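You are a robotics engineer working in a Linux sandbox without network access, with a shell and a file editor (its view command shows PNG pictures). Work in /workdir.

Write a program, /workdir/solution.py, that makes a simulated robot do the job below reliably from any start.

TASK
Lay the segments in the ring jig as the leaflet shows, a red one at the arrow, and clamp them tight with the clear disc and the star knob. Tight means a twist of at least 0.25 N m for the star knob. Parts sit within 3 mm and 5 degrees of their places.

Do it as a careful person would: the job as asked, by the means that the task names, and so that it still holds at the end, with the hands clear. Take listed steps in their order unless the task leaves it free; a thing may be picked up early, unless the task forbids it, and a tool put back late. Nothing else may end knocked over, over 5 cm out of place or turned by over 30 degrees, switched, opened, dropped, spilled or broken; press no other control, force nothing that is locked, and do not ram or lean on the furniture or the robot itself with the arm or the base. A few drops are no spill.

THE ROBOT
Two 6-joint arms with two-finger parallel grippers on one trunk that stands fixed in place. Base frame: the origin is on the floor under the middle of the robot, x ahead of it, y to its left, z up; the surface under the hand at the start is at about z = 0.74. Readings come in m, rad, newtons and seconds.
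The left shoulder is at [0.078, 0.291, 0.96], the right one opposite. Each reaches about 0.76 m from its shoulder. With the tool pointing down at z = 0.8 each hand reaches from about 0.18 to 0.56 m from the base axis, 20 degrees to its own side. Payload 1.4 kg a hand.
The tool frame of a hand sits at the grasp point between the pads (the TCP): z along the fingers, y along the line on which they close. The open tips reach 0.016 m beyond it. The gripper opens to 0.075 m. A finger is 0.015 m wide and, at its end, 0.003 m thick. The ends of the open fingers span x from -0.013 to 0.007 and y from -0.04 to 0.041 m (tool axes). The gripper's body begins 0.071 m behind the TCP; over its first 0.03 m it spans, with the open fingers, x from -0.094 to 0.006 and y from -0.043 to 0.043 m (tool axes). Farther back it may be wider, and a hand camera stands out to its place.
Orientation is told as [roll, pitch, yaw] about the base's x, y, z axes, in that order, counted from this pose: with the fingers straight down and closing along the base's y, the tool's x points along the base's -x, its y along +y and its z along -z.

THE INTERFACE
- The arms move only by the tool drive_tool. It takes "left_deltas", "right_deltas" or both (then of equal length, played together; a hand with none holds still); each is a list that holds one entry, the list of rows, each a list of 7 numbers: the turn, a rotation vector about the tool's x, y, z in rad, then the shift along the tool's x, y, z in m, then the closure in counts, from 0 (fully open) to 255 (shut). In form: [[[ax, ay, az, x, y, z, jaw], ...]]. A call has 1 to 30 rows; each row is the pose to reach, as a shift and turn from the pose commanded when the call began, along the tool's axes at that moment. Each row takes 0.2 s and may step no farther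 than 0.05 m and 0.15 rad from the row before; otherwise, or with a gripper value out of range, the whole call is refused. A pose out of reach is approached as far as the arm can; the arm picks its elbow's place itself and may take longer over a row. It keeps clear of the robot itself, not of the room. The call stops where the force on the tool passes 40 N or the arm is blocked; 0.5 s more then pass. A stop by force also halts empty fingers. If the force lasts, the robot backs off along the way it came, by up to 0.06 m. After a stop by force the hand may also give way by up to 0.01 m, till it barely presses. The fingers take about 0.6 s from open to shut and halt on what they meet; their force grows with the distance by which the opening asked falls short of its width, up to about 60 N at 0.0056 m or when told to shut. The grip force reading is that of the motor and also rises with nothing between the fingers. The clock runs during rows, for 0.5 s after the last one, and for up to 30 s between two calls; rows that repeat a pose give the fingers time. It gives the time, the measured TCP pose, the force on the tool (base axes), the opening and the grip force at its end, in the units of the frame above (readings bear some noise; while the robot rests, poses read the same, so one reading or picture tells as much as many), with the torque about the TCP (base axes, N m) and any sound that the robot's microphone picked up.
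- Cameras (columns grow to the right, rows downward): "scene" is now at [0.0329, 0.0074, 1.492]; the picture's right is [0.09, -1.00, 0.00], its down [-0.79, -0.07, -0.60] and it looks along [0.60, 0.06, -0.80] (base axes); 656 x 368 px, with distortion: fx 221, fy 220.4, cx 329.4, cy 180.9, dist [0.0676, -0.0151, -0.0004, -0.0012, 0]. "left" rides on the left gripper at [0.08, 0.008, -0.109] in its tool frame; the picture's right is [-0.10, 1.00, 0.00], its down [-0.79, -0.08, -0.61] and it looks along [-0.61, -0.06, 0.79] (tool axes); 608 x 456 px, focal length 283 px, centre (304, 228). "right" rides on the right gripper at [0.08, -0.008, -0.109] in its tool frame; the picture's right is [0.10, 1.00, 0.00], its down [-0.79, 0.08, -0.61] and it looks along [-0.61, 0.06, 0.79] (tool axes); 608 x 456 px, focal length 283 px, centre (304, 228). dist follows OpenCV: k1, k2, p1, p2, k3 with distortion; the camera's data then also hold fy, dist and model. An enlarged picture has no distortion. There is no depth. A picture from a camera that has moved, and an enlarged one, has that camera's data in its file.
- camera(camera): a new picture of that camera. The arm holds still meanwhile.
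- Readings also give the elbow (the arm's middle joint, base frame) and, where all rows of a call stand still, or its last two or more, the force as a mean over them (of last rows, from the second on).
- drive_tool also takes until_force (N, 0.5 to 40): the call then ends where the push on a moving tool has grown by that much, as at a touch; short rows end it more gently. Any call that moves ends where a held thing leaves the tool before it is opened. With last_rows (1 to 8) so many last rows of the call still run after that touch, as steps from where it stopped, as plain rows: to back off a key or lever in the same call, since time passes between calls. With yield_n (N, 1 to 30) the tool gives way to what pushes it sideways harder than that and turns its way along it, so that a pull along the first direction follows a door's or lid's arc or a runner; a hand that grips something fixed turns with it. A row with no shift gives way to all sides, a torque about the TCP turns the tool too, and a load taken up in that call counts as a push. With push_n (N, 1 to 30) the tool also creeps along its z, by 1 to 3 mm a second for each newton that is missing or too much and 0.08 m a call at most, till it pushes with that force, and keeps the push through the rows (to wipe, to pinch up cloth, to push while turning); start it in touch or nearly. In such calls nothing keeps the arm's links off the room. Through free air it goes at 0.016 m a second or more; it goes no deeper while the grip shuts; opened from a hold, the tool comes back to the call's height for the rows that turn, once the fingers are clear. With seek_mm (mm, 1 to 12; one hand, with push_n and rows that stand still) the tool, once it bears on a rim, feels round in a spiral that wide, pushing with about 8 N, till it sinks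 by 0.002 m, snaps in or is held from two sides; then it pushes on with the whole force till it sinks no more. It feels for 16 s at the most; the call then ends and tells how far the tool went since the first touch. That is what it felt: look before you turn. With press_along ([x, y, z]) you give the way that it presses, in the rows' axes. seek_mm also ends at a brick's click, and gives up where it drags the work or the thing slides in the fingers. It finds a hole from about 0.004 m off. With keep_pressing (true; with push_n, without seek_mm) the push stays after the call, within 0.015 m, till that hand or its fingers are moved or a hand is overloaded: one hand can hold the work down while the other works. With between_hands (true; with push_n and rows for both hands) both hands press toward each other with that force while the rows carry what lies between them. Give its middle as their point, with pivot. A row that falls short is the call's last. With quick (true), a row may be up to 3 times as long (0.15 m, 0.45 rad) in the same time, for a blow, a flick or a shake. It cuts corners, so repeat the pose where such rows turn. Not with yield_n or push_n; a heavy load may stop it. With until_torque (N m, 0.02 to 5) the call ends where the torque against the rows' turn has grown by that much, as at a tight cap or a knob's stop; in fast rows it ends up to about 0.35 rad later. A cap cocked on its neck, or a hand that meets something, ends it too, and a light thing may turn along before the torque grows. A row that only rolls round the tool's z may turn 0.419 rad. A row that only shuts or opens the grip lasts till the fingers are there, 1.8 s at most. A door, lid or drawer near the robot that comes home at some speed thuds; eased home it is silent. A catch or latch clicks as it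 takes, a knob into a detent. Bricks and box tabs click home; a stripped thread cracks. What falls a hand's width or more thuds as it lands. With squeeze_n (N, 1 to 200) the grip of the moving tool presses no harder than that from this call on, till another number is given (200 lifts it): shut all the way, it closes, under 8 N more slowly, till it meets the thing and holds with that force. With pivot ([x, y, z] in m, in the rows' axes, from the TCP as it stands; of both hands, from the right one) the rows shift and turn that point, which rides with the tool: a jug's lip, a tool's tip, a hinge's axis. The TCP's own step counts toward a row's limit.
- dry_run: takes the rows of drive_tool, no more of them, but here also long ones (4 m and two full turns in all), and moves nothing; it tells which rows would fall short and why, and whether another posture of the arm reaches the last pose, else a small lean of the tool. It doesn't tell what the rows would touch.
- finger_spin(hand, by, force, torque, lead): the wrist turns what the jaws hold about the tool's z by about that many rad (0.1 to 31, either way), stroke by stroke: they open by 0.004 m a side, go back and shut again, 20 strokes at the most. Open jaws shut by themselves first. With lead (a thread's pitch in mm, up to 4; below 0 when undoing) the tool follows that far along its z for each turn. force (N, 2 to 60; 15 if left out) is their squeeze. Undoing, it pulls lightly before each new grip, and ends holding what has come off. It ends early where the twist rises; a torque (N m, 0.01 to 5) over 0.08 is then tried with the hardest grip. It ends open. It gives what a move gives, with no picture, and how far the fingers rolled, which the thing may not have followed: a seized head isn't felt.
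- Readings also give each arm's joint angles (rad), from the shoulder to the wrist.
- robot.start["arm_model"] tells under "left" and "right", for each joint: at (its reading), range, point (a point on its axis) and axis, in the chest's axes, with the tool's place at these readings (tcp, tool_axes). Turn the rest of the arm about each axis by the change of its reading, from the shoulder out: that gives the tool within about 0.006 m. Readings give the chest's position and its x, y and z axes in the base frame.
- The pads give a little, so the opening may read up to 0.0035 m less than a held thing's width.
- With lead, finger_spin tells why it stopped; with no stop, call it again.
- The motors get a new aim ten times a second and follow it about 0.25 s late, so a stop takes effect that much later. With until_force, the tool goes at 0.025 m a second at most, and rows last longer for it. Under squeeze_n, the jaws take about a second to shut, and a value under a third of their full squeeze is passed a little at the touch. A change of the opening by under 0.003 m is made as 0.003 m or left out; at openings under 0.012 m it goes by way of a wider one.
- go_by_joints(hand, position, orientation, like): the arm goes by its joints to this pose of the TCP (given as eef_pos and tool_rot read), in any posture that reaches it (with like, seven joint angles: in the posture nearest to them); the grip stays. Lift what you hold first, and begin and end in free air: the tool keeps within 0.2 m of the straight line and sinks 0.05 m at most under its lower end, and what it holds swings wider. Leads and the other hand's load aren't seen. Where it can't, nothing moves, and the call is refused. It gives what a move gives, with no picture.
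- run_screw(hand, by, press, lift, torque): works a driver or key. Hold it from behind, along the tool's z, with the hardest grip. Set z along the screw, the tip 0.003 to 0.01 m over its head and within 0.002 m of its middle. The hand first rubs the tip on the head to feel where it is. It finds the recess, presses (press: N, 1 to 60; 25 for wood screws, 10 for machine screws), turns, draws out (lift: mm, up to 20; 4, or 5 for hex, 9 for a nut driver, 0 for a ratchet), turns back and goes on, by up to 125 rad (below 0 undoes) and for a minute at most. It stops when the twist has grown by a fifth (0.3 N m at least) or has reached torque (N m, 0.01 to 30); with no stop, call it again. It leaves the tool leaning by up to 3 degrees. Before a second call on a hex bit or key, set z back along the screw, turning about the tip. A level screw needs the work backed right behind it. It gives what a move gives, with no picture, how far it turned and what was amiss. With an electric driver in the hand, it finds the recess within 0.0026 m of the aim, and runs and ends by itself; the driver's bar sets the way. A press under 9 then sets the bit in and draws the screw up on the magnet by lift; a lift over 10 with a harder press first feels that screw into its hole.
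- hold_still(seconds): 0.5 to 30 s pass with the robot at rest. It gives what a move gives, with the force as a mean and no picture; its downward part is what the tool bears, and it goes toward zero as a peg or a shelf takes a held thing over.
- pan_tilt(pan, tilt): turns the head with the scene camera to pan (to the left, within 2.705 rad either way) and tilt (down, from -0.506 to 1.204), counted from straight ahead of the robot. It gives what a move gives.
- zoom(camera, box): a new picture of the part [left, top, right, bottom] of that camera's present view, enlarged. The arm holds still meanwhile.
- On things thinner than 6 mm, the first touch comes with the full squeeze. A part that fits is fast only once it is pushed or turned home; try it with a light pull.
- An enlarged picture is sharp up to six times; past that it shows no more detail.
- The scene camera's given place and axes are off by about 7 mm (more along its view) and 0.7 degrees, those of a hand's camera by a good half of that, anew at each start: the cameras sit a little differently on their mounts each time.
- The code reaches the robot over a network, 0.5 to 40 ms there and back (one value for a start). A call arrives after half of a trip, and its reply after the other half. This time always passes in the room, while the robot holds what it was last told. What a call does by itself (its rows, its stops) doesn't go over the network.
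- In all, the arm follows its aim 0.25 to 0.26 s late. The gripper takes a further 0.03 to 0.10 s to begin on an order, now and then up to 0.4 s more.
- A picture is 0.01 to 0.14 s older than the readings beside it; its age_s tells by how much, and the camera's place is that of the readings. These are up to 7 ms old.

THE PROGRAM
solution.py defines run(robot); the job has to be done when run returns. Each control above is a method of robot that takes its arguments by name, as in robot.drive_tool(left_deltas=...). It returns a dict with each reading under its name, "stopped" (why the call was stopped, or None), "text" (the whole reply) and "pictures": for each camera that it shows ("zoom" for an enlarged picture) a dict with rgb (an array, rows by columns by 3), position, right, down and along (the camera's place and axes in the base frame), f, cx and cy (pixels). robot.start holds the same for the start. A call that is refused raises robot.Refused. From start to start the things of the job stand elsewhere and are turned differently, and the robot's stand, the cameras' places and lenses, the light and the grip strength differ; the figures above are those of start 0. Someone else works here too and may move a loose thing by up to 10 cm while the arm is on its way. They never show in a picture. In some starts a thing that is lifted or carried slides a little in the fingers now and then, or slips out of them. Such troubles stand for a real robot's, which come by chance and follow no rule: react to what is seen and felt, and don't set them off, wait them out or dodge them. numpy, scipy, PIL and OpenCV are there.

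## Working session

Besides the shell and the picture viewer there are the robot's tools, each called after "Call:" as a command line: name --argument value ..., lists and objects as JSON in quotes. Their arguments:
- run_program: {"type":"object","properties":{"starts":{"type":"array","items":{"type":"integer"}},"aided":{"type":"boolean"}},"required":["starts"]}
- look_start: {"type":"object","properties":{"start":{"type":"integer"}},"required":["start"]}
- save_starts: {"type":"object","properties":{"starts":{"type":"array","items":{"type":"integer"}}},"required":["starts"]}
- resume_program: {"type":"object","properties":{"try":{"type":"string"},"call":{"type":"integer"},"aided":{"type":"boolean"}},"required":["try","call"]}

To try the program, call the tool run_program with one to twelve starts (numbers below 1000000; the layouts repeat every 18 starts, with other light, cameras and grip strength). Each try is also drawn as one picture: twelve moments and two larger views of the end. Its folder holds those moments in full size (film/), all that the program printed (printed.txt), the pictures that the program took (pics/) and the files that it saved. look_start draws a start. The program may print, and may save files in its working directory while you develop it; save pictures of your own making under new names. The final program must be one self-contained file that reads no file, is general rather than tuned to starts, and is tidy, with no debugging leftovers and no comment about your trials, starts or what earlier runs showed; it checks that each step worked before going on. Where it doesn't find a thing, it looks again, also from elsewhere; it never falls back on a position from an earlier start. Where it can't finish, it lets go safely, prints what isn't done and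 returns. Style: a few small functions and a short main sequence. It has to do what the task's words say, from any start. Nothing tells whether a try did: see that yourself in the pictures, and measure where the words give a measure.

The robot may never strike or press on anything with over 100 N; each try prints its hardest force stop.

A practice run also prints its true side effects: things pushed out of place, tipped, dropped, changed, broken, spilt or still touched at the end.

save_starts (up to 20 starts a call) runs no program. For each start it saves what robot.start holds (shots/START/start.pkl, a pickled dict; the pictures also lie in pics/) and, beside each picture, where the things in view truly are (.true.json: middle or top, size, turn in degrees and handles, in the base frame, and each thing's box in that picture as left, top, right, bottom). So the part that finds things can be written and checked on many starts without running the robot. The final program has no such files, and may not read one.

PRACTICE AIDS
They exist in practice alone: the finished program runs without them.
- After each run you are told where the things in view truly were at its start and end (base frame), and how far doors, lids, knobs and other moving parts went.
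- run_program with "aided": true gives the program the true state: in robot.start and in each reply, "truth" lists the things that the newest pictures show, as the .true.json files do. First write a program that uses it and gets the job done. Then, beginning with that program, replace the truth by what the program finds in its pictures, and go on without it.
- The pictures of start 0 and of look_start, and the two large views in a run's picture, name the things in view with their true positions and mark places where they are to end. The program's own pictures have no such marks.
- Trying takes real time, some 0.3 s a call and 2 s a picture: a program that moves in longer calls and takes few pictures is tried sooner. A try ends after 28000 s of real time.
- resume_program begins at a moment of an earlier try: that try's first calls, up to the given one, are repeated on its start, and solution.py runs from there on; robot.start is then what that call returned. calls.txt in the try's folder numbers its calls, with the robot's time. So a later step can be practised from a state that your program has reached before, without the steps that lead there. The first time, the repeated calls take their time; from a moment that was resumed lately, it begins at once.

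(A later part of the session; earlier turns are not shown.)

```bash
cd /workdir; cat src/a_geom.py src/b_shapes.py src/c_view.py
```

```text
"""Lays the wood segments in the ring jig and clamps them with the clear disc and the star knob."""
import collections
import contextlib
import copy
import itertools

import cv2
import numpy as np
from scipy.ndimage import binary_closing, binary_fill_holes, binary_opening
from scipy.optimize import least_squares
from scipy.spatial import ConvexHull
from scipy.spatial.transform import Rotation

# ---------------------------------------------------------------- poses

X, Y, Z = np.eye(3)
DOWN = np.diag([-1.0, 1.0, -1.0])  # tool axes with the fingers straight down
rad, norm, inv = np.radians, np.linalg.norm, np.linalg.inv


def turn(vector):
    vector = np.array(vector, float)
    return Rotation.from_rotvec(vector.reshape(-1, 3)).as_matrix().reshape(vector.shape + (3,))


def about(axis, angle):
    return turn(np.multiply.outer(angle, axis))


def rotvec(rot):
    return Rotation.from_matrix(rot.reshape(-1, 3, 3)).as_rotvec().reshape(rot.shape[:-1])


def frame(rot=np.eye(3), pos=(0, 0, 0)):
    rot, pos = np.asarray(rot), np.asarray(pos, float)
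    pose = np.zeros(np.broadcast_shapes(rot.shape[:-2], pos.shape[:-1]) + (4, 4))
    pose[..., :3, :3], pose[..., :3, 3], pose[..., 3, 3] = rot, pos, 1
    return pose


def nudge(six):
    return frame(turn(six[..., :3]), six[..., 3:])


def shifted(pose, by):
    return frame(pos=by) @ pose


def backed(tools, distance):
    """Tool poses drawn back from a grasp: as nearly upward as the pads allow."""
    closing = tools[..., :3, 1]
    return shifted(tools, distance * unit(Z - closing * closing[..., 2:]))


def apply(pose, points):
    return points @ np.swapaxes(pose[..., :3, :3], -1, -2) + pose[..., None, :3, 3]


def wrap(angle):
    return (angle + np.pi) % (2 * np.pi) - np.pi


def yaw_of(pose):
    return np.arctan2(pose[..., 1, 0], pose[..., 0, 0])


def unit(v):
    return v / np.maximum(norm(v, axis=-1, keepdims=True), 1e-12)


def swing_onto(start, end):
    """The smallest turn that takes one direction onto another."""
    axis = np.cross(start, end)
    return turn(unit(axis) * np.arctan2(norm(axis, axis=-1), (start * end).sum(-1))[..., None])


def combinations(*choices):
    return np.array(list(itertools.product(*choices)), float).T


class Linkage:
    """Closed-form kinematics in six angles: swing, shoulder, elbow, wrist pitch, wrist side, roll."""

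    def __init__(self, model, chest):
        used = [0, 1, 3, 4, 5, 6]
        point, axis = np.array(model['point'])[used] + chest, unit(np.array(model['axis'])[used])
        tool = frame(Rotation.from_matrix(np.transpose(model['tool_axes'])).as_matrix(), np.add(model['tcp'], chest))
        wrist = point[5] + axis[5] * ((point[4] - point[5]) @ axis[5])
        self.foot = np.r_[point[0, :2], point[1, 2]]
        self.jut = norm(point[1] - self.foot)
        self.links = norm(np.diff([*point[1:4], wrist], axis=0), axis=1)
        self.wrist = apply(inv(tool), wrist[None])[0]
        sense = np.sign([axis[0, 2], 1, 1, 1, axis[4] @ np.cross(axis[3], tool[:3, 2]), axis[5] @ tool[:3, 2]])
        spans = np.array(model['range'])[used] - np.array(model['at'])[used, None]
        self.low, self.high = np.sort(self.angles(tool)[:, None] + sense[:, None] * spans, axis=1).T

    def angles(self, pose):
        """The elbow-up solution; the elbow's angle is 0 where the pose is out of reach."""
        rot = pose[..., :3, :3]
        wrist = rot @ self.wrist + pose[..., :3, 3] - self.foot
        swing = np.arctan2(wrist[..., 1], wrist[..., 0])
        rot = about(Z, -swing) @ rot
        pitch = np.arctan2(rot[..., 0, 2], rot[..., 2, 2]) % (2 * np.pi)
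        side = -np.arcsin(np.clip(rot[..., 1, 2], -1, 1))
        roll = np.arctan2(rot[..., 1, 0], rot[..., 1, 1])
        upper, fore, neck = self.links
        out = np.hypot(wrist[..., 0], wrist[..., 1]) - self.jut - neck * np.sin(pitch)
        up = wrist[..., 2] - neck * np.cos(pitch)
        elbow = np.arccos(np.clip((out ** 2 + up ** 2 - upper ** 2 - fore ** 2) / (2 * upper * fore), -1, 1))
        shoulder = np.arctan2(out, up) - np.arctan2(fore * np.sin(elbow), upper + fore * np.cos(elbow))
        return np.stack([swing, shoulder, elbow, pitch - shoulder - elbow, side, roll], -1)

    def pose(self, angles):
        pitches = np.cumsum(angles[..., 1:4], -1)
        swing = about(Z, angles[..., 0])
        wrist = np.multiply.outer(self.jut + np.sin(pitches) @ self.links, X) \
            + np.multiply.outer(np.cos(pitches) @ self.links, Z)
        rot = swing @ about(Y, pitches[..., 2]) @ about(X, angles[..., 4]) @ about(Z, angles[..., 5])
        return frame(rot, self.foot + (swing @ wrist[..., None])[..., 0] - rot @ self.wrist)


# ---------------------------------------------------------------- the things' shapes

TABLE = 0.74
STAND, WALL = 0.17, 0.63  # how far the robot's stand juts out, and how far it is safe to go left of the jig
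BOARD = 0.018  # thickness of the two boards
BASE, FLOOR, RIM, STUD_TOP = 0.01, 0.0164, 0.024, 0.071  # heights on the jig
PATTERN = ['red', 'pale', 'dark', 'pale'] * 3  # the pockets, from the arrow on
LAYING_ORDER = ['red', 'dark', 'pale']


class Shape:
    """Sample points on a body's edges, with the stretch of edge each stands for and the normals of its two faces.
    Along a bright edge, the first face is known to be brighter than what lies beyond."""

    def __init__(self, edges=(), corners=None, faces=None, bright=()):
        self.parts = [np.concatenate(part) for part in zip(*bright, *edges)]
        self.points, self.along, self.face_a, self.face_b = self.parts
        self.bright = np.arange(len(self.points)) < sum(len(each[0]) for each in bright)
        self.corners, self.faces = corners, faces


def edge(start, end, face_a, face_b, count, inset=0.1):
    steps = np.linspace(inset, 1 - inset, count) if count > 1 else np.array([0.5])
    return [start + np.outer(steps, end - start)] + [np.tile(v, (count, 1)) for v in ((end - start) / count, face_a, face_b)]


def ring(radius, height, count, phase=0.0):
    angles = phase + np.arange(count) * 2 * np.pi / count
    return np.c_[radius * np.cos(angles), radius * np.sin(angles), np.full(count, height)]


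def loop(corners, face, count, inset=0.1):
    """The edges round a level face; the face lies to the left of the way from corner to corner."""
    return [edge(a, b, face, unit(np.cross(b - a, Z)), count, inset) for a, b in zip(corners, np.roll(corners, -1, 0))]


def circle(radius, height, count, face=Z):
    return loop(ring(radius / np.cos(np.pi / count), height, count), face, 1)


def barrel(radius, bottom, top):
    return np.r_[ring(radius, top, 12), ring(radius, bottom, 12)]


def segment_shape():
    """A wedge with its width along x, its wide side toward +y, and its thickness along z."""
    top = np.array([[0.01875, 0.015, 0.01], [-0.01875, 0.015, 0.01], [-0.0107, -0.015, 0.01], [0.0107, -0.015, 0.01]])
    bottom = top * [1, 1, -1]
    sides = unit(np.cross(np.roll(top, -1, 0) - top, Z))
    uprights = [edge(bottom[i], top[i], sides[i], sides[i - 1], 5, 0.15) for i in range(4)]
    return Shape(loop(top, Z, 7) + loop(bottom, -Z, 7) + uprights, np.r_[top, bottom], np.r_[[Z, -Z], sides])


def jig_shape():
    """The bright tops of the walls and of the plate; the arrow lies on +x."""
    edges = circle(0.0919, FLOOR, 48)
    for apothem, way in ((0.042, -1), (0.046, 1), (0.080, -1), (0.084, 1)):
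        edges += loop(ring(apothem / np.cos(rad(15)), RIM, 12, rad(15))[::way], Z, 4, 0.15)
    for spoke in ring(1.0, 0, 12, rad(15)):
        for way in (1, -1):
            side = np.cross(spoke, Z) * way
            start, end = (r * spoke + 0.0005 * side + RIM * Z for r in (0.048, 0.082)[::way])
            edges.append(edge(start, end, Z, side, 3, 0.2))
    return Shape(bright=edges)


def disc_shape():
    """The black hub with its bore, and the rim of the clear plate."""
    hub = circle(0.02, 0.011, 32) + circle(0.02, -0.0043, 32, -Z) + circle(0.0048, 0.0102, 10)
    return Shape(hub + circle(0.078, -0.0043, 160)[::8], barrel(0.02, -0.011, 0.011), np.array([-Z]))


def knob_shape():
    """The six lobes and the brass insert."""
    lobes = ring(1.0, 0, 60) * (0.0202 + 0.0019 * np.cos(np.arange(60) * np.pi / 5))[:, None]
    edges = loop(lobes + 0.0093 * Z, Z, 1) + loop(lobes - 0.001 * Z, -Z, 1) + circle(0.0044, 0.0107, 10)
    return Shape(edges, barrel(0.022, -0.0115, 0.0115), np.array([-Z]), bright=circle(0.008, 0.0115, 16))


SEGMENT, JIG, DISC, KNOB = segment_shape(), jig_shape(), disc_shape(), knob_shape()
SHAPES = {'red': SEGMENT, 'dark': SEGMENT, 'pale': SEGMENT, 'disc': DISC, 'knob': KNOB}
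PLATE = barrel(0.081, -0.011, -0.0043)  # the disc's clear part
SEATED = {'disc': FLOOR + 0.031, 'knob': FLOOR + 0.0535}  # how high their middles end on the stud
SEGMENT_TOP = Shape(loop(SEGMENT.corners[:4], Z, 9))
POCKETS = frame(about(Z, rad(30) * np.arange(12) - np.pi / 2), ring(0.063, FLOOR + 0.01, 12))

# Slices through a finger, tip first: z, the span in x and the thickness.
FINGER = np.array([[0.016, -0.005, 0.007, 0.003], [-0.010, -0.031, 0.007, 0.008], [-0.030, -0.053, 0.007, 0.018],
                   [-0.049, -0.094, 0.007, 0.027], [-0.070, -0.094, 0.007, 0.027]])


def finger_corners(opening, side):
    return np.array([[[x, side * (opening / 2 + y), z] for x in (x0, x1) for y in (0, thick)]
                     for z, x0, x1, thick in FINGER])


def gripper_shape():
    """Points all over the shut fingers, the gripper's body, the wrist and the camera, and how each moves on opening."""
    z = np.r_[np.arange(0.016, -0.015, -0.002), np.arange(-0.016, -0.071, -0.009)]
    x0, x1, thick = (np.interp(-z, -FINGER[:, 0], FINGER[:, i]) for i in (1, 2, 3))
    finger = np.concatenate([np.c_[x0 + share * (x1 - x0), out * thick, z] for share, out in combinations(np.linspace(0, 1, 4), (0, 1)).T])
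    body = combinations(np.linspace(-0.094, 0.007, 7), np.linspace(-0.055, 0.055, 7), [-0.071]).T
    wrist = combinations((-0.094, -0.044, 0.007), (-0.055, 0, 0.055), (-0.11, -0.16, -0.21, -0.26)).T
    camera = combinations((0.06, 0.085, 0.112), (-0.032, 0, 0.032), (-0.092, -0.14)).T
    parts = finger, finger * [1, -1, 1], np.r_[body, wrist, camera]
    return np.concatenate(parts), np.outer(np.repeat([0.5, -0.5, 0], [len(part) for part in parts]), Y)


GRIPPER, JAW_TRAVEL = gripper_shape()


def gripper_points(opening):
    return GRIPPER + np.multiply.outer(opening, JAW_TRAVEL)


# ---------------------------------------------------------------- pictures and edge fitting

CHANNELS = np.array([[1 / 3, 1 / 3, 1 / 3], [1, -1, 0], [0, 1, -1]])
FREE = np.array([1, 1, 1, 0.1, 0.1, 0.1])  # how far a fit may stray: three turns, three shifts
LEVEL = np.array([1, 1, 1, 0.1, 0.1, 0.0001])
RESTING = np.array([0.0005, 0.0005, 1, 0.1, 0.1, 0.0001])
ON_STUD = np.array([0.0005, 0.0005, 1, 0.0002, 0.0002, 0.1])


def camera_pose(picture):
    axes = np.c_[picture['right'], picture['down'], picture['along']]
    return frame(Rotation.from_matrix(axes).as_matrix(), picture['position'])


def sample(image, pixels):
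    grid = pixels.reshape(-1, 2).astype(np.float32)
    padded = np.resize(grid, (len(grid) // 512 + 1, 512, 2))
    values = cv2.remap(image, padded, None, cv2.INTER_LINEAR, borderMode=cv2.BORDER_REPLICATE)
    return values.reshape((-1,) + image.shape[2:])[:len(grid)].reshape(pixels.shape[:-1] + image.shape[2:])


class View:
    """A picture with the pose of its camera. light holds brightness, redness and yellowness, tone their logarithms."""

    def __init__(self, picture, pose):
        self.rgb, self.f, self.pose = picture['rgb'], picture['f'], pose
        self.middle = np.array([picture['cx'], picture['cy']]) - 0.5
        smooth = cv2.GaussianBlur(self.rgb.astype(np.float32), (0, 0), 0.8) + 12
        self.light, self.tone = cv2.transform(smooth, CHANNELS), cv2.transform(np.log(smooth), CHANNELS)
        self.hidden = np.ones(self.rgb.shape[:2], np.uint8)
        self.hidden[3:-3, 3:-3] = 0

    def seen_from(self, pose):
        """The same picture, with its camera's pose given in another frame."""
        view = copy.copy(self)
        view.pose = pose
        return view

    def pixels(self, points):
        local = (points - self.pose[:3, 3]) @ self.pose[:3, :3]
        return local[..., :2] / np.maximum(local[..., 2:], 1e-3) * self.f + self.middle

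    def ground(self, pixels, height):
        """Where the rays through these pixels meet the level plane at that height."""
        flat = (np.asarray(pixels, float) - self.middle) / self.f
        rays = flat @ self.pose[:3, :2].T + self.pose[:3, 2]
        return self.pose[:3, 3] + rays * (height - self.pose[2, 3]) / rays[..., 2:]

    def box(self, point, span):
        """The part of the picture that is span metres wide round a point, kept inside the picture."""
        size = np.array(self.rgb.shape[1::-1])
        half = size / 2 * min(self.f * span / ((point - self.pose[:3, 3]) @ self.pose[:3, 2]) / size[0], 1)
        middle = np.clip(self.pixels(point), half, size - half)
        return np.r_[middle - half, middle + half].round().astype(int).tolist()

    def outline(self, points, grow=0):
        """The mask of the convex hull of these points."""
        mask = np.zeros_like(self.hidden)
        hull = cv2.convexHull(np.clip(self.pixels(points.reshape(-1, 3)) * 8, -1e5, 1e5).astype(np.int32))
        cv2.fillConvexPoly(mask, hull, 1, shift=3)
        return cv2.dilate(mask, np.ones((2 * grow + 1,) * 2, np.uint8))

    def hide(self, points):
        self.hidden |= self.outline(points, 2)


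def find_edges(view, shape, poses, reach):
    """For each pose and sample point: the way across the edge, the offset to the nearest strong edge in the
    picture, that edge's strength, and how many pixels of the point's own edge are in sight."""
    points = apply(poses, shape.points)
    spin = np.swapaxes(poses[:, :3, :3], 1, 2)
    pixels = view.pixels(points)
    stretch = view.pixels(points + shape.along @ spin) - pixels
    across = unit(np.stack([-stretch[..., 1], stretch[..., 0]], -1))
    steps = np.linspace(-reach, reach, 2 * max(4, int(reach)) + 1)
    lines = pixels[:, :, None] + steps[:, None] * across[:, :, None]
    inside, outside = (sample(view.light, lines + way * across[:, :, None]) for way in (-0.7, 0.7))
    change = (inside - outside) / inside[..., :1].mean(2, keepdims=True)
    contrast = np.where(shape.bright[:, None], np.maximum(change[..., 0], 0), np.sqrt(change ** 2 @ np.float32([1, 3, 3])))
    peaks = (contrast[..., 1:-1] >= contrast[..., :-2]) & (contrast[..., 1:-1] > contrast[..., 2:])
    merit = peaks * np.sqrt(contrast[..., 1:-1]) * np.exp(-(steps[1:-1] / reach) ** 2)
    best = merit.argmax(-1)
    before, peak, after = (np.take_along_axis(contrast, best[..., None] + i, -1)[..., 0] for i in range(3))
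    between = np.clip(0.5 * (before - after) / np.minimum(before - 2 * peak + after, -1e-6), -0.5, 0.5)
    to_camera = unit(view.pose[:3, 3] - points)
    facing = np.maximum((shape.face_a @ spin * to_camera).sum(-1), (shape.face_b @ spin * to_camera).sum(-1))
    seen = np.clip(facing / 0.15, 0, 1) * (sample(view.hidden, pixels) == 0) * norm(stretch, axis=-1)
    strength = (merit.max(-1) > 0) * peak / (peak + 0.05)
    return points, across, steps[best + 1] + between * (steps[1] - steps[0]), strength, seen


def fit(view, shape, guesses, reaches, leeway=FREE):
    """Pulls each guess onto the picture's edges. Gives the poses and the share of their edges that were found."""
    guesses = guesses.reshape(-1, 4, 4)
    poses = guesses.copy()
    for reach in reaches:
        points, across, offset, strength, seen = find_edges(view, shape, poses, reach)
        local = (points - view.pose[:3, 3]) @ view.pose[:3, :3]
        depth = np.maximum(local[..., 2:], 1e-3)
        slope = np.concatenate([across, -(across * local[..., :2]).sum(-1, keepdims=True) / depth], -1)
        slope = slope * view.f / depth @ view.pose[:3, :3].T
        rows = np.concatenate([np.cross(points - poses[:, None, :3, 3], slope), slope], -1)
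        strayed = np.c_[rotvec(poses[:, :3, :3] @ np.swapaxes(guesses[:, :3, :3], 1, 2)), (poses - guesses)[:, :3, 3]]
        step, scatter, trust = np.zeros((len(poses), 6)), reach / 4, strength ** 2 * np.minimum(seen / 5, 1)
        for _ in range(3):
            miss = offset - (rows @ step[..., None])[..., 0]
            weighted = np.swapaxes(rows, 1, 2) * (trust / (scatter ** 2 + miss ** 2))[:, None]
            step = np.linalg.solve(weighted @ rows + np.diag(leeway ** -2.0),
                                   weighted @ offset[..., None] - (strayed / leeway ** 2)[..., None])[..., 0]
        poses = frame(turn(step[:, :3]) @ poses[:, :3, :3], poses[:, :3, 3] + step[:, 3:])
    _, _, offset, strength, seen = find_edges(view, shape, poses, 2.5)
    least = norm(shape.along, axis=1).sum() / 8 * view.f / norm(poses[:, :3, 3] - view.pose[:3, 3], axis=1)
    return poses, (seen * strength * np.exp(-(offset / 1.2) ** 2)).sum(1) / np.maximum(seen.sum(1), least)


def best_fit(view, shape, guesses, reach, leeway=FREE):
    """A rough fit from every guess, then a fine one from the most promising."""
    poses, scores = fit(view, shape, guesses, [reach, reach, reach * 0.7, reach * 0.5], leeway)
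    poses, scores = fit(view, shape, poses[np.argsort(-scores)[:5 + len(poses) // 20]], [4, 3, 2.5, 2], leeway)
    return poses[scores.argmax()], scores.max()


def around(pose, xs, ys, yaws=(0,)):
    """That pose shifted and turned on the table by all these amounts."""
    x, y, yaw = combinations(xs, ys, yaws)
    return frame(about(Z, yaw) @ pose[:3, :3], pose[:3, 3] + np.c_[x, y, 0 * x])
```

```bash
cd /workdir; cat src/d_arm.py src/g_cal.py src/j_main.py
```

```text
# ---------------------------------------------------------------- the arms

OPEN = 0.075
FRICTION = np.array([0.004, 0.016, 0.013, 0.011, 0.008, 0.009])  # how far each joint trails its aim, rad
SWING_PLAY = 0.003  # the first joint's link trails its motor by this much
REST = {'left': np.array([0, -0.45, 1.55, 1.5, 0, 0]), 'right': np.array([-1.0, -0.45, 1.55, 1.5, 0, 0])}
LOG = []  # DEV


class Trouble(Exception):
    """A step that didn't work out; the job looks again and goes on."""


class Arm:
    """One arm. Its poses are true ones: the readings, corrected by what its camera has seen of the jig."""

    def __init__(self, robot, side):
        self.robot, self.side, self.swing, self.held = robot, side, 0.0, None
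        self.link = Linkage(robot.start['arm_model'][side], robot.start['chest position'])
        self.low, self.high = np.maximum(self.link.low + 0.02, [-9, -9, 0.2, -9, -9, -9]), self.link.high - 0.02
        self.note(robot.start)
        self.aim, self.aim_known, self.opening, self.lag = self.motors, False, OPEN, np.array([-FRICTION, FRICTION])
        self.picture = robot.start['pictures'][side]
        self.base, self.offsets = np.eye(4), np.zeros(6)
        self.other_hand = self.link.pose(REST['left' if side == 'right' else 'right'])[:2, 3] - 2 * self.link.foot[1] * Y[:2]
        self.mount = self.told_mount = inv(self.link.pose(self.motors)) @ camera_pose(self.picture)

    def note(self, reply):
        rot = Rotation.from_euler('xyz', reply[self.side + '_tool_rot']).as_matrix() @ DOWN
        self.motors = self.link.angles(frame(rot, reply[self.side + '_eef_pos']))
        self.swing = np.clip(self.swing, self.motors[0] - SWING_PLAY, self.motors[0] + SWING_PLAY)
        self.angles, self.width = np.r_[self.swing, self.motors[1:]], reply[self.side + '_grip_width']
        self.twist = reply[self.side + '_wrist_torque'][2]
        hitch = reply.get('stopped') or next((key for key in reply if 'out of reach' in key), None)
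        if hitch:
            self.aim, self.aim_known = self.motors, False
        if self.held and (self.width < 0.012 or 'left the tool' in str(hitch)):
            self.held, hitch = None, 'the part slipped out of its fingers'
        if hitch:
            raise Trouble(f'the {self.side} arm stopped: {hitch}')

    @property
    def pose(self):
        return self.pose_at(self.angles)

    def pose_at(self, angles):
        return self.base @ self.link.pose(angles + self.offsets)

    def angles_for(self, pose):
        return self.link.angles(inv(self.base) @ pose) - self.offsets

    def leeway(self, pose):
        """How far the joints stay from their ends and the elbow from straight, in rad; below 0 is out of reach."""
        angles = self.angles_for(pose)
        ends = np.minimum(angles - self.link.low, self.link.high - angles).min(-1) - 0.06
        apart = norm((pose[..., :2, :3] @ self.link.wrist + pose[..., :2, 3]) - self.other_hand, axis=-1)
        return np.min([ends, angles[..., 2] + min(self.offsets[2], 0) - 0.3, 1.15 - abs(angles[..., 0]), 4 * (apart - 0.21)], 0)

    def drive(self, path, **options):
        """Plays a list of joint aims as rows."""
        for first in range(0, len(path), 30):
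            part = np.array(path[first:first + 30])
            steps = inv(self.link.pose(self.aim)) @ self.link.pose(part)
            jaw = np.full(len(part), round(255 * (1 - np.clip(self.opening / OPEN, 0, 1))))
            rows = np.c_[rotvec(steps[:, :3, :3]), steps[:, :3, 3], jaw].tolist()
            reply = self.robot.drive_tool(**{self.side + '_deltas': [rows]}, **options)
            self.aim = part[-1]
            self.note(reply)

    def rows_to(self, start, end, pace):
        poses = self.link.pose(np.linspace(start, end, 21))
        shift = norm(np.diff(poses[:, :3, 3], axis=0), axis=1).max()
        spin = norm(rotvec(np.swapaxes(poses[:-1, :3, :3], 1, 2) @ poses[1:, :3, :3]), axis=1).max()
        return list(np.linspace(start, end, int(20 * max(shift / pace, spin / 0.14)) + 2)[1:])

    def go(self, waypoints, pace=0.04, free=True):
        """Goes through these joint angles at pace metres a row, aiming ahead by what friction will take off.
        How much that is, each joint learns from where it comes to rest in free air."""
        path, passed, ahead, run = [self.aim], self.angles, self.aim - self.angles, np.zeros(6)
        for angles in waypoints:
            step = angles - passed
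            moving = np.minimum(abs(step) / 0.003, 1)
            ahead = ahead + moving * (np.where(step > 0, self.lag[1], self.lag[0]) - ahead)
            path += self.rows_to(path[-1], np.clip(angles + ahead, self.low, self.high), pace)
            passed, run = angles, np.where((moving == 1) & (step * run < 0), step, run + step)
        self.drive(path[1:])
        if abs(run[0]) > 2 * SWING_PLAY:
            self.angles[0] = self.swing = self.motors[0] - np.copysign(SWING_PLAY, run[0])
        learning = 0.4 * (free and self.aim_known) * np.array([run < -0.008, run > 0.008])
        self.lag += learning * np.clip(self.aim - self.angles - self.lag, -0.01, 0.01)

    def line(self, pose, pace=0.015, free=True):
        """Goes straight to that pose."""
        start, shares = self.pose, np.linspace(0, 1, 5)[1:, None]
        path = frame(turn(shares * rotvec(pose[:3, :3] @ start[:3, :3].T)) @ start[:3, :3], start[:3, 3] + shares * (pose - start)[:3, 3])
        self.go(self.angles_for(path if norm((pose - start)[:3, 3]) > 0.03 else path[-1:]), pace, free)
        LOG.append(('line', self.side, start, pose, self.pose, self.angles_for(pose), self.angles, self.aim))  # DEV

    def settle(self, pose, tolerance, back=0.015, tries=4):
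        """Comes down on that pose with all joints sliding, over again till it rests near enough to it."""
        goal, above = self.angles_for(np.array([pose, backed(pose, back)]))
        run_up = above - np.where(abs(goal - above) < 0.015, np.copysign(0.012, goal - above), 0)
        for _ in range(tries):
            start = self.pose  # DEV
            self.go([run_up, above, goal], 0.006)
            LOG.append(('settle', self.side, start, pose, self.pose, goal, self.angles, self.aim))  # DEV
            if norm((self.pose - pose)[:3, 3] * [1, 1, 0.5]) < tolerance:
                return

    def lifted(self, angles, level):
        """These joint angles with the arm raised at the shoulder till the tool is at that level."""
        raised = np.clip(angles + np.outer(np.arange(0, 1, 0.01), [0, -1, 0, 1, 0, 0]), self.low, self.high)
        return raised[abs(self.pose_at(raised)[:, 2, 3] - level).argmin()]

    def travel(self, pose, heights):
        """Goes up, across clear of everything, and down to that pose."""
        goal = self.angles_for(pose)
        for level in (0.87, 0.9, 0.94, 0.98):
            ends = [self.lifted(self.angles, level), self.lifted(goal, level)]
            across = self.pose_at(np.linspace(*ends, 40))
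            if apply(across, gripper_points(OPEN))[..., 2].min() > TABLE + STUD_TOP + 0.035 and heights.clearance(across, OPEN).min() > 0:
                break
        else:
            ends.insert(1, np.r_[(ends[0][0] + goal[0]) / 2, REST[self.side][1:]])
        self.go(ends)
        self.go([goal], 0.025)

    def grip(self, opening, squeeze=200):
        self.opening = opening
        self.drive([self.aim], squeeze_n=squeeze)

    def park(self):
        """Goes to the rest pose, which also tells again where the arm's aim is."""
        self.go([REST[self.side]])
        pose = self.link.pose(REST[self.side])
        angles = Rotation.from_matrix(pose[:3, :3] @ DOWN).as_euler('xyz')
        self.note(self.robot.go_by_joints(hand=self.side, position=pose[:3, 3].tolist(), orientation=angles.tolist()))
        self.aim, self.aim_known = REST[self.side], True

    def look(self, point=None, span=None):
        """A view of the hand's camera, whole or span metres wide round a point."""
        self.note(self.robot.hold_still(seconds=0.5))
        camera = self.pose @ self.mount
        if point is None:
            return View(self.robot.camera(camera=self.side)['pictures'][self.side], camera)
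        return View(self.robot.zoom(camera=self.side, box=View(self.picture, camera).box(point, span))['pictures']['zoom'], camera)

    def masked(self, view):
        """Marks the gripper as hidden in a view of its camera."""
        for side, level in itertools.product((-1, 1), range(len(FINGER) - 1)):
            view.hide(apply(self.pose, finger_corners(self.width, side)[level:level + 2].reshape(-1, 3)))
        view.hide(apply(self.pose, combinations((-0.094, 0.007), (-0.06, 0.06), (-0.055, -0.12)).T))
        return view

    def calibrate(self, sightings, tips=None):
        """Fits the arm's base, joint offsets and camera mount to camera poses seen and to the open fingertips."""
        angles, cameras = map(np.array, zip(*sightings))
        scale = np.r_[[0.01] * 3, [0.006] * 3, [0.05] * 6, [0.006] * 3, [0.004] * 3]

        def misses(x):
            self.base, self.offsets, self.mount = nudge(x[:6]), x[6:12], self.told_mount @ nudge(x[12:])
            tools = inv(cameras @ inv(self.mount)) @ self.pose_at(angles)
            parts = [x / scale, rotvec(tools[:, :3, :3]) / 0.004, tools[:, :3, 3] / 0.0007]
            if tips is not None:
                local = apply(inv(self.mount), np.array([[0.007, -0.0387, 0.0135], [0.007, 0.0387, 0.0135]]))
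                parts.append((local[:, :2] / local[:, 2:] - tips) / 0.001)
            return np.concatenate([part.ravel() for part in parts])

        return misses(least_squares(misses, np.zeros(18), x_scale=scale, loss='soft_l1', f_scale=2).x)[18:]


# ---------------------------------------------------------------- learning where the hands truly are

def fingertips(views):
    """The two fingertips as rays of the camera: the top ends of what is dark in all pictures."""
    bright = np.max([view.rgb.max(2) for view in views], 0).astype(np.float32)
    bright = cv2.resize(bright, None, fx=4, fy=4, interpolation=cv2.INTER_CUBIC)
    body = cv2.resize(views[0].hidden, None, fx=4, fy=4, interpolation=cv2.INTER_NEAREST)[20:-20, 20:-20] > 0
    level = 0.7 * np.median(bright[20:-20, 20:-20][body]) + 0.3 * np.median(bright[20:-20, 20:-20][~body])
    columns, rows = blobs(bright < level, 0)[0].T
    tips = []
    for half in (columns < bright.shape[1] / 2, columns >= bright.shape[1] / 2):
        top = rows[half].min()
        tips.append([columns[half][rows[half] < top + 4].mean() + 0.5, top])
    return (np.array(tips) / 4 - 0.5 - views[0].middle) / views[0].f


def viewpoints(arm, table, target, distances, count):
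    """Tool poses, as unlike as can be, from which the hand's camera sees the target above the fingers."""
    yaw, lean, roll, distance = combinations(rad(np.arange(0, 360, 30)), rad([0, 15, 30, 45]), rad(np.arange(0, 360, 20)), distances)
    rot = about(Z, yaw) @ about(Y, lean) @ about(Z, roll) @ DOWN
    sight = arm.mount[:3, 3] + np.outer(distance, [-0.45, 0, 0.89])
    poses = frame(rot, target - (rot @ sight[..., None])[..., 0])
    steep = unit((poses @ arm.mount)[:, :3, 3] - target)[:, 2] > 0.68
    poses = poses[steep & (poses[:, 2, 3] > TABLE + 0.12) & (arm.leeway(poses) > 0.08)]
    poses = poses[table.fixed.clearance(poses, OPEN) > 0.04]
    angles = arm.angles_for(poses) * [3, 2, 1, 1, 3, 1]
    chosen = list(np.argsort(-norm(angles - np.median(angles, 0), axis=1))[:1])
    while len(chosen) < min(count, len(poses)):
        chosen.append(norm(angles[:, None] - angles[chosen], axis=2).min(1).argmax())
    return poses[sorted(chosen, key=lambda i: angles[i, 5])]


def calibrate(arm, table):
    """Looks at the jig from several postures, to learn where the hand and its camera truly are."""
    views, sightings = [], []
    for angles in arm.angles_for(viewpoints(arm, table, table.jig[:3, 3] + RIM * Z, (0.22, 0.27, 0.32), 8)):
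        arm.travel(arm.pose_at(angles), table.fixed)
        views.append(arm.masked(arm.look()))
        span = np.arange(-4, 5) * 0.008 if len(sightings) < 3 else np.arange(-2, 3) * 0.006
        seen, score = best_fit(views[-1], JIG, around(table.jig, span, span), 7, np.array([0.1] * 3 + [0.03] * 3))
        dev('cal', arm, f'{score:.2f} {(seen - table.jig)[:3, 3].round(4)}', views[-1], (JIG, seen))  # DEV
        if score > 0.35:
            sightings.append((arm.angles, table.jig @ inv(seen) @ views[-1].pose))
            arm.calibrate(sightings)
    arm.park()
    if len(sightings) < 6:
        raise Trouble(f'the {arm.side} hand did not see the jig')
    misses = arm.calibrate(sightings, fingertips(views))
    dev('calibrated', arm, str([len(sightings), np.sqrt((misses[:-4] ** 2).mean()).round(2), misses[-4:].round(1), arm.offsets.round(3), arm.base[:3, 3].round(4), arm.mount[:3, 3].round(4)]))  # DEV


# ---------------------------------------------------------------- the job

PATIENCE = 12  # how many steps in a row may bring no progress


def get_ready(robot, arms, pan):
    table = Table(robot, pan)
    table.survey()
    for arm in arms:
        calibrate(arm, table)
    return table


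def undone(table):
    """What is still to be done, in words; nothing when the job is finished."""
    if not table:
        return 'the jig was not found'
    if not table.topmost:
        return f'{12 - len(table.filled)} segments, the disc and the knob are not in place'
    if table.topmost.kind == 'disc':
        return 'the knob is not on the stud'
    if not table.tight:
        return 'the knob is not tight'
    if table.topmost.pose[2, 3] > TABLE + SEATED['knob'] + 0.003:
        return 'the knob has jammed above its seat'


def clear_hands(arms, table):
    for arm in arms:
        with contextlib.suppress(Trouble, arm.robot.Refused):
            if arm.held:
                set_down(arms, arm, table)
        with contextlib.suppress(Trouble, arm.robot.Refused):
            withdraw([arm])


def run(robot):
    arms, table = [Arm(robot, side) for side in ('left', 'right')], None
    arms, table = dev_resume(robot, arms)  # DEV
    reached = stalls = 0
    while stalls < PATIENCE:
        try:
            withdraw(arms)
            table = table or get_ready(robot, arms, -0.15 + 0.25 * np.sin(stalls))
            dev_state(arms, table)  # DEV
            table.survey()
            dev('survey', None, f'filled {table.filled} loose {"".join(s.kind[0] if s.shape is SEGMENT else s.kind[0].upper() for s in table.loose)}')  # DEV
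            if table.progress > reached:
                reached, stalls = table.progress, 0
            if table.tight:
                break
            if table.topmost and table.topmost.kind == 'knob':
                screw_down(arms, table)
            else:
                move_part(arms, table, 0.3 * max(stalls - 1, 0))
        except (Trouble, robot.Refused) as trouble:
            print('Trying again:', trouble)
            dev('TROUBLE', None, str(trouble))  # DEV
        stalls += 1
    clear_hands(arms, table)
    print(f'Not done: {undone(table)}.' if undone(table) else 'Done: the ring is laid and clamped.')
```

```bash
cd /workdir; cat src/f_table.py
```

```text
# ---------------------------------------------------------------- what lies on the table

TONES = {'red': (-0.7, 0.76, 0.2), 'dark': (-0.85, 0.23, 0.15), 'pale': (0, 0.06, 0.19), 'empty': (-0.1, 0, 0)}  # beside the plate's


class Heights:
    """A map of how high things stand, in cells of a millimetre."""
    CORNER, CELLS = np.array([0.0, -1.0]), (1000, 1700)

    def __init__(self, grid=None):
        self.grid = np.full(self.CELLS, TABLE, np.float32) if grid is None else grid.copy()

    def cells(self, points):
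        cells = np.clip(((points[..., :2] - self.CORNER) * 1000).round().astype(int), 0, np.array(self.CELLS) - 1)
        return cells[..., 0], cells[..., 1]

    def under(self, points):
        return self.grid[self.cells(points)]

    def gap(self, poses, points, margins=0):
        """For each pose, how far the lowest of these points stays above the map."""
        placed = apply(poses, points)
        return (placed[..., 2] - self.under(placed) - margins).min(-1)

    def clearance(self, tools, opening):
        """How far the gripper stays above the map, less a margin that grows away from the fingertips."""
        return self.gap(tools, gripper_points(opening), 0.07 * (0.016 - GRIPPER[:, 2]))

    def add(self, corners, grow=0):
        """Raises the map to the upper side of the convex body with these corners."""
        rows, columns = self.cells(corners)
        window = tuple(slice(max(index.min() - grow, 0), index.max() + grow + 1) for index in (rows, columns))
        xy = np.dstack(np.mgrid[window]) / 1000 + self.CORNER
        planes = ConvexHull(corners).equations
        level = -(xy @ planes[:, :2].T + planes[:, 3]) / np.where(abs(planes[:, 2]) < 1e-6, 1e-6, planes[:, 2])
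        top, bottom = level[..., planes[:, 2] > -1e-6].min(-1), level[..., planes[:, 2] <= -1e-6].max(-1)
        body = cv2.dilate(np.where(top >= bottom, top, 0).astype(np.float32), disc(grow))
        known = self.grid[window]
        np.maximum(known, body[:known.shape[0], :known.shape[1]], out=known)


def disc(radius):
    return cv2.getStructuringElement(cv2.MORPH_ELLIPSE, (2 * radius + 1,) * 2)


def prism(outline, top):
    return np.array([[x, y, z] for x, y in outline[:, :2] for z in (TABLE - 0.001, top)])


def blobs(mask, least):
    """The pixels of each patch that is large enough, the largest first."""
    _, labels, stats, _ = cv2.connectedComponentsWithStats(cv2.morphologyEx(mask.astype(np.uint8), cv2.MORPH_OPEN, disc(1)))
    order = 1 + np.argsort(-stats[1:, cv2.CC_STAT_AREA])
    return [np.argwhere(labels == i)[:, ::-1] for i in order if stats[i, cv2.CC_STAT_AREA] >= least]


def leaflet_slope(hull):
    """From the leaflet's outline as cast on the table: the ends of its foot, and the way from there to its top."""
    sides = np.roll(hull, -1, 0) - hull
    foot = np.argmax(abs(sides[:, 1]) * (hull[:, 0] + sides[:, 0] / 2 < hull[:, 0].min() + 0.06))
    along = unit(sides[foot]) * np.sign(sides[foot, 1])
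    back = np.cross(along, Z)
    ends = ((hull - hull[foot]) @ along)[(hull - hull[foot]) @ back < 0.1]
    return hull[foot] + np.outer([ends.min(), ends.max()], along), 0.2 * back + 0.3 * Z


def patches(tone):
    """Where the tone, told as its difference from the table's, is that of each kind of part."""
    bright, red, yellow = np.moveaxis(tone, -1, 0)
    black = binary_fill_holes(binary_closing((bright < -0.42) & (red < 0.05) & ((red > -0.07) | (bright < -1)), disc(2)))
    return {('disc', 'knob'): binary_opening(black, disc(6)), ('red',): red > 0.42,
            ('dark',): (red > 0.08) & (red <= 0.42) & (red > yellow + 0.03) & (bright < -0.25),
            ('pale',): (yellow > 0.05) & (red < yellow) & (red > -0.1) & (bright > -0.7)}


def face_down(shape, pose):
    """That pose set exactly on a face, or None where it leans."""
    normals = shape.faces @ pose[:3, :3].T
    lowest = normals[normals[:, 2].argmin()]
    return frame(swing_onto(lowest, -Z) @ pose[:3, :3], pose[:3, 3]) if lowest[2] < -np.cos(rad(7)) else None


def orientations(downs, step):
    """All turns that have one of these directions pointing down, in steps of yaw."""
    return (about(Z, rad(np.arange(0, 360, step)))[:, None] @ swing_onto(downs, -Z)).reshape(-1, 3, 3)


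def spread(count, widest):
    """Directions spread evenly round -z, up to that angle from it."""
    drop = 1 - (np.arange(count) + 0.5) / count * (1 - np.cos(widest))
    return unit(np.c_[np.cos(2.4 * np.arange(count)), np.sin(2.4 * np.arange(count)), -drop / np.sqrt(1 - drop ** 2)])


LYING = {SEGMENT: orientations(SEGMENT.faces[1:5], 15), DISC: np.eye(3)[None], KNOB: about(Z, rad(np.arange(0, 60, 15)))}
LEANING = {SEGMENT: orientations(spread(20, rad(90)), 20), DISC: swing_onto(spread(12, rad(20)), -Z), KNOB: swing_onto(spread(24, rad(50)), -Z)}


def identify(view, shape, middle):
    """The pose of a part of that shape whose middle is about there, and how well it fits."""
    strays = ring(0.005, 0, 4) if shape is SEGMENT else np.r_[ring(0.008, 0, 6), ring(0.016, 0, 12)]
    middles = np.r_[[middle], middle + strays][:, None]
    pose, score = best_fit(view, shape, frame(LYING[shape], middles), 7, RESTING)
    if score < 0.68:
        other, other_score = best_fit(view, shape, frame(LEANING[shape], middles[:7]), 7, LEVEL)
        if other_score > score + 0.05:
            return other, other_score
    return pose, score


def seat(view, shape, pose, heights):
    """Slides a part along the line of sight till it rests on the map."""
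    ray = (pose[:3, 3] - view.pose[:3, 3]) / (view.pose[2, 3] - pose[2, 3])
    poses = shifted(pose, np.outer(np.arange(-0.05, 0.04, 0.0005), ray))
    feet = shape.points if shape is SEGMENT else shape.corners * [0.5, 0.5, 1]
    if face_down(shape, pose) is not None:
        feet = (pose[2, :3] * (shape.corners @ pose[2, :3]).min())[None]
    return poses[(heights.gap(poses, feet) < 0.0003).argmax()]


class Part:
    def __init__(self, kind, pose):
        self.kind, self.shape, self.pose = kind, SHAPES[kind], pose

    @property
    def corners(self):
        return apply(self.pose, self.shape.corners)

    def is_still(self, view):
        """Whether this view shows the part where it was."""
        poses, scores = fit(view, self.shape, self.pose, [3, 2, 2], RESTING)
        return scores[0] > 0.5 and abs(poses[0] - self.pose)[:3, 3].max() < 0.003 and abs(poses[0] - self.pose).max() < 0.1


class Table:
    """The work as the scene camera shows it. The jig, as first seen, fixes the frame for everything."""

    def __init__(self, robot, pan):
        self.robot, self.fix, self.jig = robot, np.eye(4), np.eye(4)
        self.loose, self.filled, self.topmost, self.tight = [], [], None, False
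        robot.pan_tilt(pan=pan, tilt=1.0)
        self.picture = robot.camera(camera='scene')['pictures']['scene']
        seen, _ = self.find_jig(self.look(np.array([0.46, -0.1, TABLE]), 1.4), FREE)
        self.jig = frame(about(Z, yaw_of(seen)), [*seen[:2, 3], TABLE])
        self.fix = self.jig @ inv(seen)

    def look(self, point, span):
        whole = View(self.picture, self.fix @ camera_pose(self.picture))
        picture = self.robot.zoom(camera='scene', box=whole.box(point, span))['pictures']['zoom']
        return View(picture, self.fix @ camera_pose(picture))

    @property
    def pockets(self):
        return self.jig @ POCKETS

    @property
    def progress(self):
        return len(self.filled) + (1 + (self.topmost.kind == 'knob') + self.tight if self.topmost else 0)

    @property
    def due(self):
        """The kind of part that the leaflet asks for next."""
        missing = [colour for pocket, colour in enumerate(PATTERN) if pocket not in self.filled]
        return 'knob' if self.topmost else min(missing, key=LAYING_ORDER.index, default='disc')

    def heights(self, without=None):
        heights = Heights(self.fixed.grid)
        for part in self.loose:
            if part is not without:
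                heights.add(part.corners, 2)
            if part.shape is DISC:
                heights.add(apply(part.pose, PLATE))
        return heights

    def laid_jig(self, view, jig):
        """The shape of the laid segments' tops and of as much of the jig as they leave in sight."""
        covered = np.zeros_like(view.hidden)
        for corners in apply(jig @ POCKETS[self.filled], SEGMENT.corners * [1.15, 1.15, 1]):
            covered |= view.outline(corners, 2)
        in_sight = sample(covered, view.pixels(apply(jig, JIG.points))) == 0
        tops = [each for top in apply(POCKETS[self.filled], SEGMENT.corners[:4]) for each in loop(top, Z, 4, 0.15)]
        return Shape(tops, bright=[[part[in_sight] for part in JIG.parts]])

    def find_jig(self, wide, leeway):
        """Finds the green base round a plate, then fits the jig close up and turns it to its arrow."""
        places = np.r_[combinations(np.arange(0.3, 0.66, 0.004), np.arange(-0.6, 0.4, 0.004), [TABLE + 0.01])].T
        green = (wide.tone[..., 1] < np.median(wide.tone[..., 1]) - 0.2).astype(np.float32)
        votes = sum(weight * sample(green, wide.pixels(places[:, None] + ring(radius, 0, 24))).mean(1)
                    for radius, weight in ((0.104, 1), (0.116, 1), (0.08, -2), (0.05, -2)))
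        guess = frame(pos=places[votes.argmax()] - 0.01 * Z)
        view = self.look(guess[:3, 3] + RIM * Z, 0.38)
        span = np.arange(-2, 3) * 0.005
        jig, score = best_fit(view, self.laid_jig(view, self.jig) if self.filled else JIG, around(guess, span, span, yaw_of(self.jig) + rad([-10, 0, 10])), 7, leeway)
        if score < 0.25:
            raise Trouble('the jig is not to be seen')
        turns = jig @ frame(about(Z, rad(30) * np.arange(12)))
        arrow = np.array([[x, y, RIM] for x in (0.092, 0.096) for y in (-0.002, 0.002)])
        return turns[sample(view.tone[..., 1], view.pixels(apply(turns, arrow))).mean(1).argmax()], view

    def work_area(self, view):
        """Where each pixel meets the table, and which of them lie within reach. Sets the view's tones off from the table's."""
        places = view.ground(np.dstack(np.mgrid[:view.rgb.shape[0], :view.rgb.shape[1]][::-1]), TABLE)
        area = (abs(places[..., 0] - 0.45) < 0.27) & (abs(places[..., 1] - self.jig[1, 3]) < 0.56) & (view.hidden == 0)
        tones = view.tone[area]
        view.tone -= np.median(tones[tones[:, 2] > np.median(tones[:, 2]) - 0.04], 0)
        stand = (places[..., 0] < 0.23) & (view.tone[..., 0] < -0.3) & (view.tone[..., 1] < 0.05)
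        return places, area & ~stand

    def survey(self):
        wide = self.look(np.array([0.46, self.jig[1, 3], TABLE]), 1.25)
        jig, close = self.find_jig(wide, RESTING)
        self.jig = frame(about(Z, yaw_of(jig)), [*jig[:2, 3], TABLE])
        self.find_topmost(close)
        if not self.topmost:
            self.find_laid(close)
        self.map_fixtures(wide)
        self.loose = [part for part in self.loose if part.is_still(wide)]
        self.find_loose(wide, self.look)

    def find_topmost(self, view):
        """The disc or the knob, whichever sits uppermost on the stud."""
        found = []
        for kind, seated in SEATED.items():
            guesses = self.jig @ frame(LYING[SHAPES[kind]], np.outer(seated + np.arange(0, 0.03, 0.004), Z)[:, None])
            found.append((*best_fit(view, SHAPES[kind], guesses, 4, ON_STUD), kind))
        pose, score, kind = max(found, key=lambda each: each[1])
        dev('topmost', None, f'{[(k, round(float(s), 2), ((p - self.jig)[:3, 3] * 1e3).round(1)) for p, s, k in found]}', *([view, (SHAPES[kind], pose)] if len(self.filled) == 12 else []))  # DEV
        self.topmost = Part(kind, pose) if score > 0.45 else None

    def find_laid(self, view):
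        """Which pockets hold a segment of their colour that sits well down in them."""
        poses, scores = fit(view, SEGMENT_TOP, self.pockets, [5, 4, 3, 2], np.array([0.005, 0.005, 0.1, 0.003, 0.003, 0.0003]))
        plate = np.median(sample(view.tone, view.pixels(apply(self.jig, ring(0.088, FLOOR, 36)))), 0)
        tones = np.median(sample(view.tone, view.pixels(apply(self.pockets, SEGMENT_TOP.points * [0.6, 0.6, 1]))), 1) - plate
        kinds = [min(TONES, key=lambda kind: norm((tone - TONES[kind]) * [0.15, 1, 1])) for tone in tones]
        offsets = norm((poses - self.pockets)[:, :3, 3], axis=1)
        dev('laid', None, f'{"".join(k[0] for k in kinds)} {scores.round(2)} {(offsets * 1e3).round(1)}', view, (SEGMENT_TOP, poses))  # DEV
        self.filled = [i for i in range(12) if kinds[i] == PATTERN[i] and scores[i] > 0.55 and offsets[i] < 0.002]

    def map_fixtures(self, view):
        """Maps the leaflet, the boards, the robot's stand, the wall and the jig with what is laid in it.
        coloured lists what shows the parts' tones without being a loose part."""
        self.fixed, self.coloured = Heights(), [apply(self.jig, ring(0.012, RIM, 8) + 0.094 * X)]
        places, area = self.work_area(view)
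        clear = view.outline(apply(self.jig, ring(0.105, FLOOR, 24)), 2) == 0
        bright, red, yellow = np.moveaxis(view.tone, -1, 0)
        for paper in blobs(clear & (bright > -0.2) & (yellow < -0.05) & (abs(places[..., 0] - 0.74) < 0.12), 2000)[:1]:
            foot, slope = leaflet_slope(view.ground(cv2.convexHull(paper.astype(np.int32))[:, 0], TABLE))
            self.fixed.add(np.r_[foot, foot + slope, foot + slope * [1, 1, 0]], 2)
            self.coloured.append(np.r_[foot + 0.1 * slope, foot + slope])
            clear &= view.outline(np.r_[foot, foot + slope], 2) == 0
        for board in blobs(area & clear & (yellow < -0.07) & (red < -0.055) & (red > -0.25) & (abs(bright + 0.2) < 0.4), 2000):
            box = cv2.minAreaRect(view.ground(board, TABLE + BOARD)[:, :2].astype(np.float32))
            self.fixed.add(prism(cv2.boxPoints(box), TABLE + BOARD), 2)
        self.fixed.add(prism(combinations((0, STAND), (-1, 1)).T, 0.9))
        self.fixed.add(prism(combinations((0, 1), (self.jig[1, 3] + WALL, 1)).T, 2.0))
        self.fixed.add(prism(apply(self.jig, ring(0.1415, 0, 4, rad(45))), TABLE + BASE), 1)
        for radius, top in ((0.093, FLOOR), (0.087, RIM), (0.008, STUD_TOP)):
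            self.fixed.add(prism(apply(self.jig, ring(radius, 0, 24)), TABLE + top))
        for corners in apply(self.pockets[self.filled], SEGMENT.corners):
            self.fixed.add(corners)
            self.coloured.append(corners)
        if self.topmost:
            self.fixed.add(self.topmost.corners)
            self.fixed.add(apply(self.jig, PLATE + SEATED['disc'] * Z))
            self.coloured.append(apply(self.jig, barrel(0.09, RIM, STUD_TOP)))

    def find_loose(self, wide, look):
        """Looks closely at all patches in the parts' tones that nothing known accounts for."""
        close, rest = None, self.work_area(wide)[1]
        for corners in self.coloured + [part.corners for part in self.loose]:
            rest &= wide.outline(corners, 2) == 0
        for kinds, mask in patches(wide.tone).items():
            untried = mask.copy()
            while (depth := cv2.distanceTransform((untried & rest).astype(np.uint8), cv2.DIST_L2, 5)).max() > 3.5:
                pixel = np.array(np.unravel_index(depth.argmax(), depth.shape)[::-1])
                patch = np.argwhere(depth > 1)[:, ::-1]
                for _ in range(3):
                    pixel = patch[norm(patch - pixel, axis=1) < 13].mean(0)
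                middle = wide.ground(pixel, TABLE + 0.02)
                if close is None or sample(close.hidden, close.pixels(middle + ring(0.04, 0, 8))).any():
                    close = look(middle, 0.42)
                pose, score, kind = max(((*identify(close, SHAPES[kind], middle), kind) for kind in kinds), key=lambda found: found[1])
                untried &= wide.outline(middle + ring(0.016, 0, 8)) == 0
                getattr(self, 'dev', []).append((kind, score, pose, close))  # DEV
                if score > 0.45 and mask[wide.outline(apply(pose, 0.8 * SHAPES[kind].corners)) > 0].mean() > 0.55:
                    poses, _ = fit(close, SHAPES[kind], seat(close, SHAPES[kind], pose, self.fixed), [3, 2], RESTING)
                    self.loose.append(Part(kind, poses[0]))
                    rest &= wide.outline(self.loose[-1].corners, 2) == 0
```

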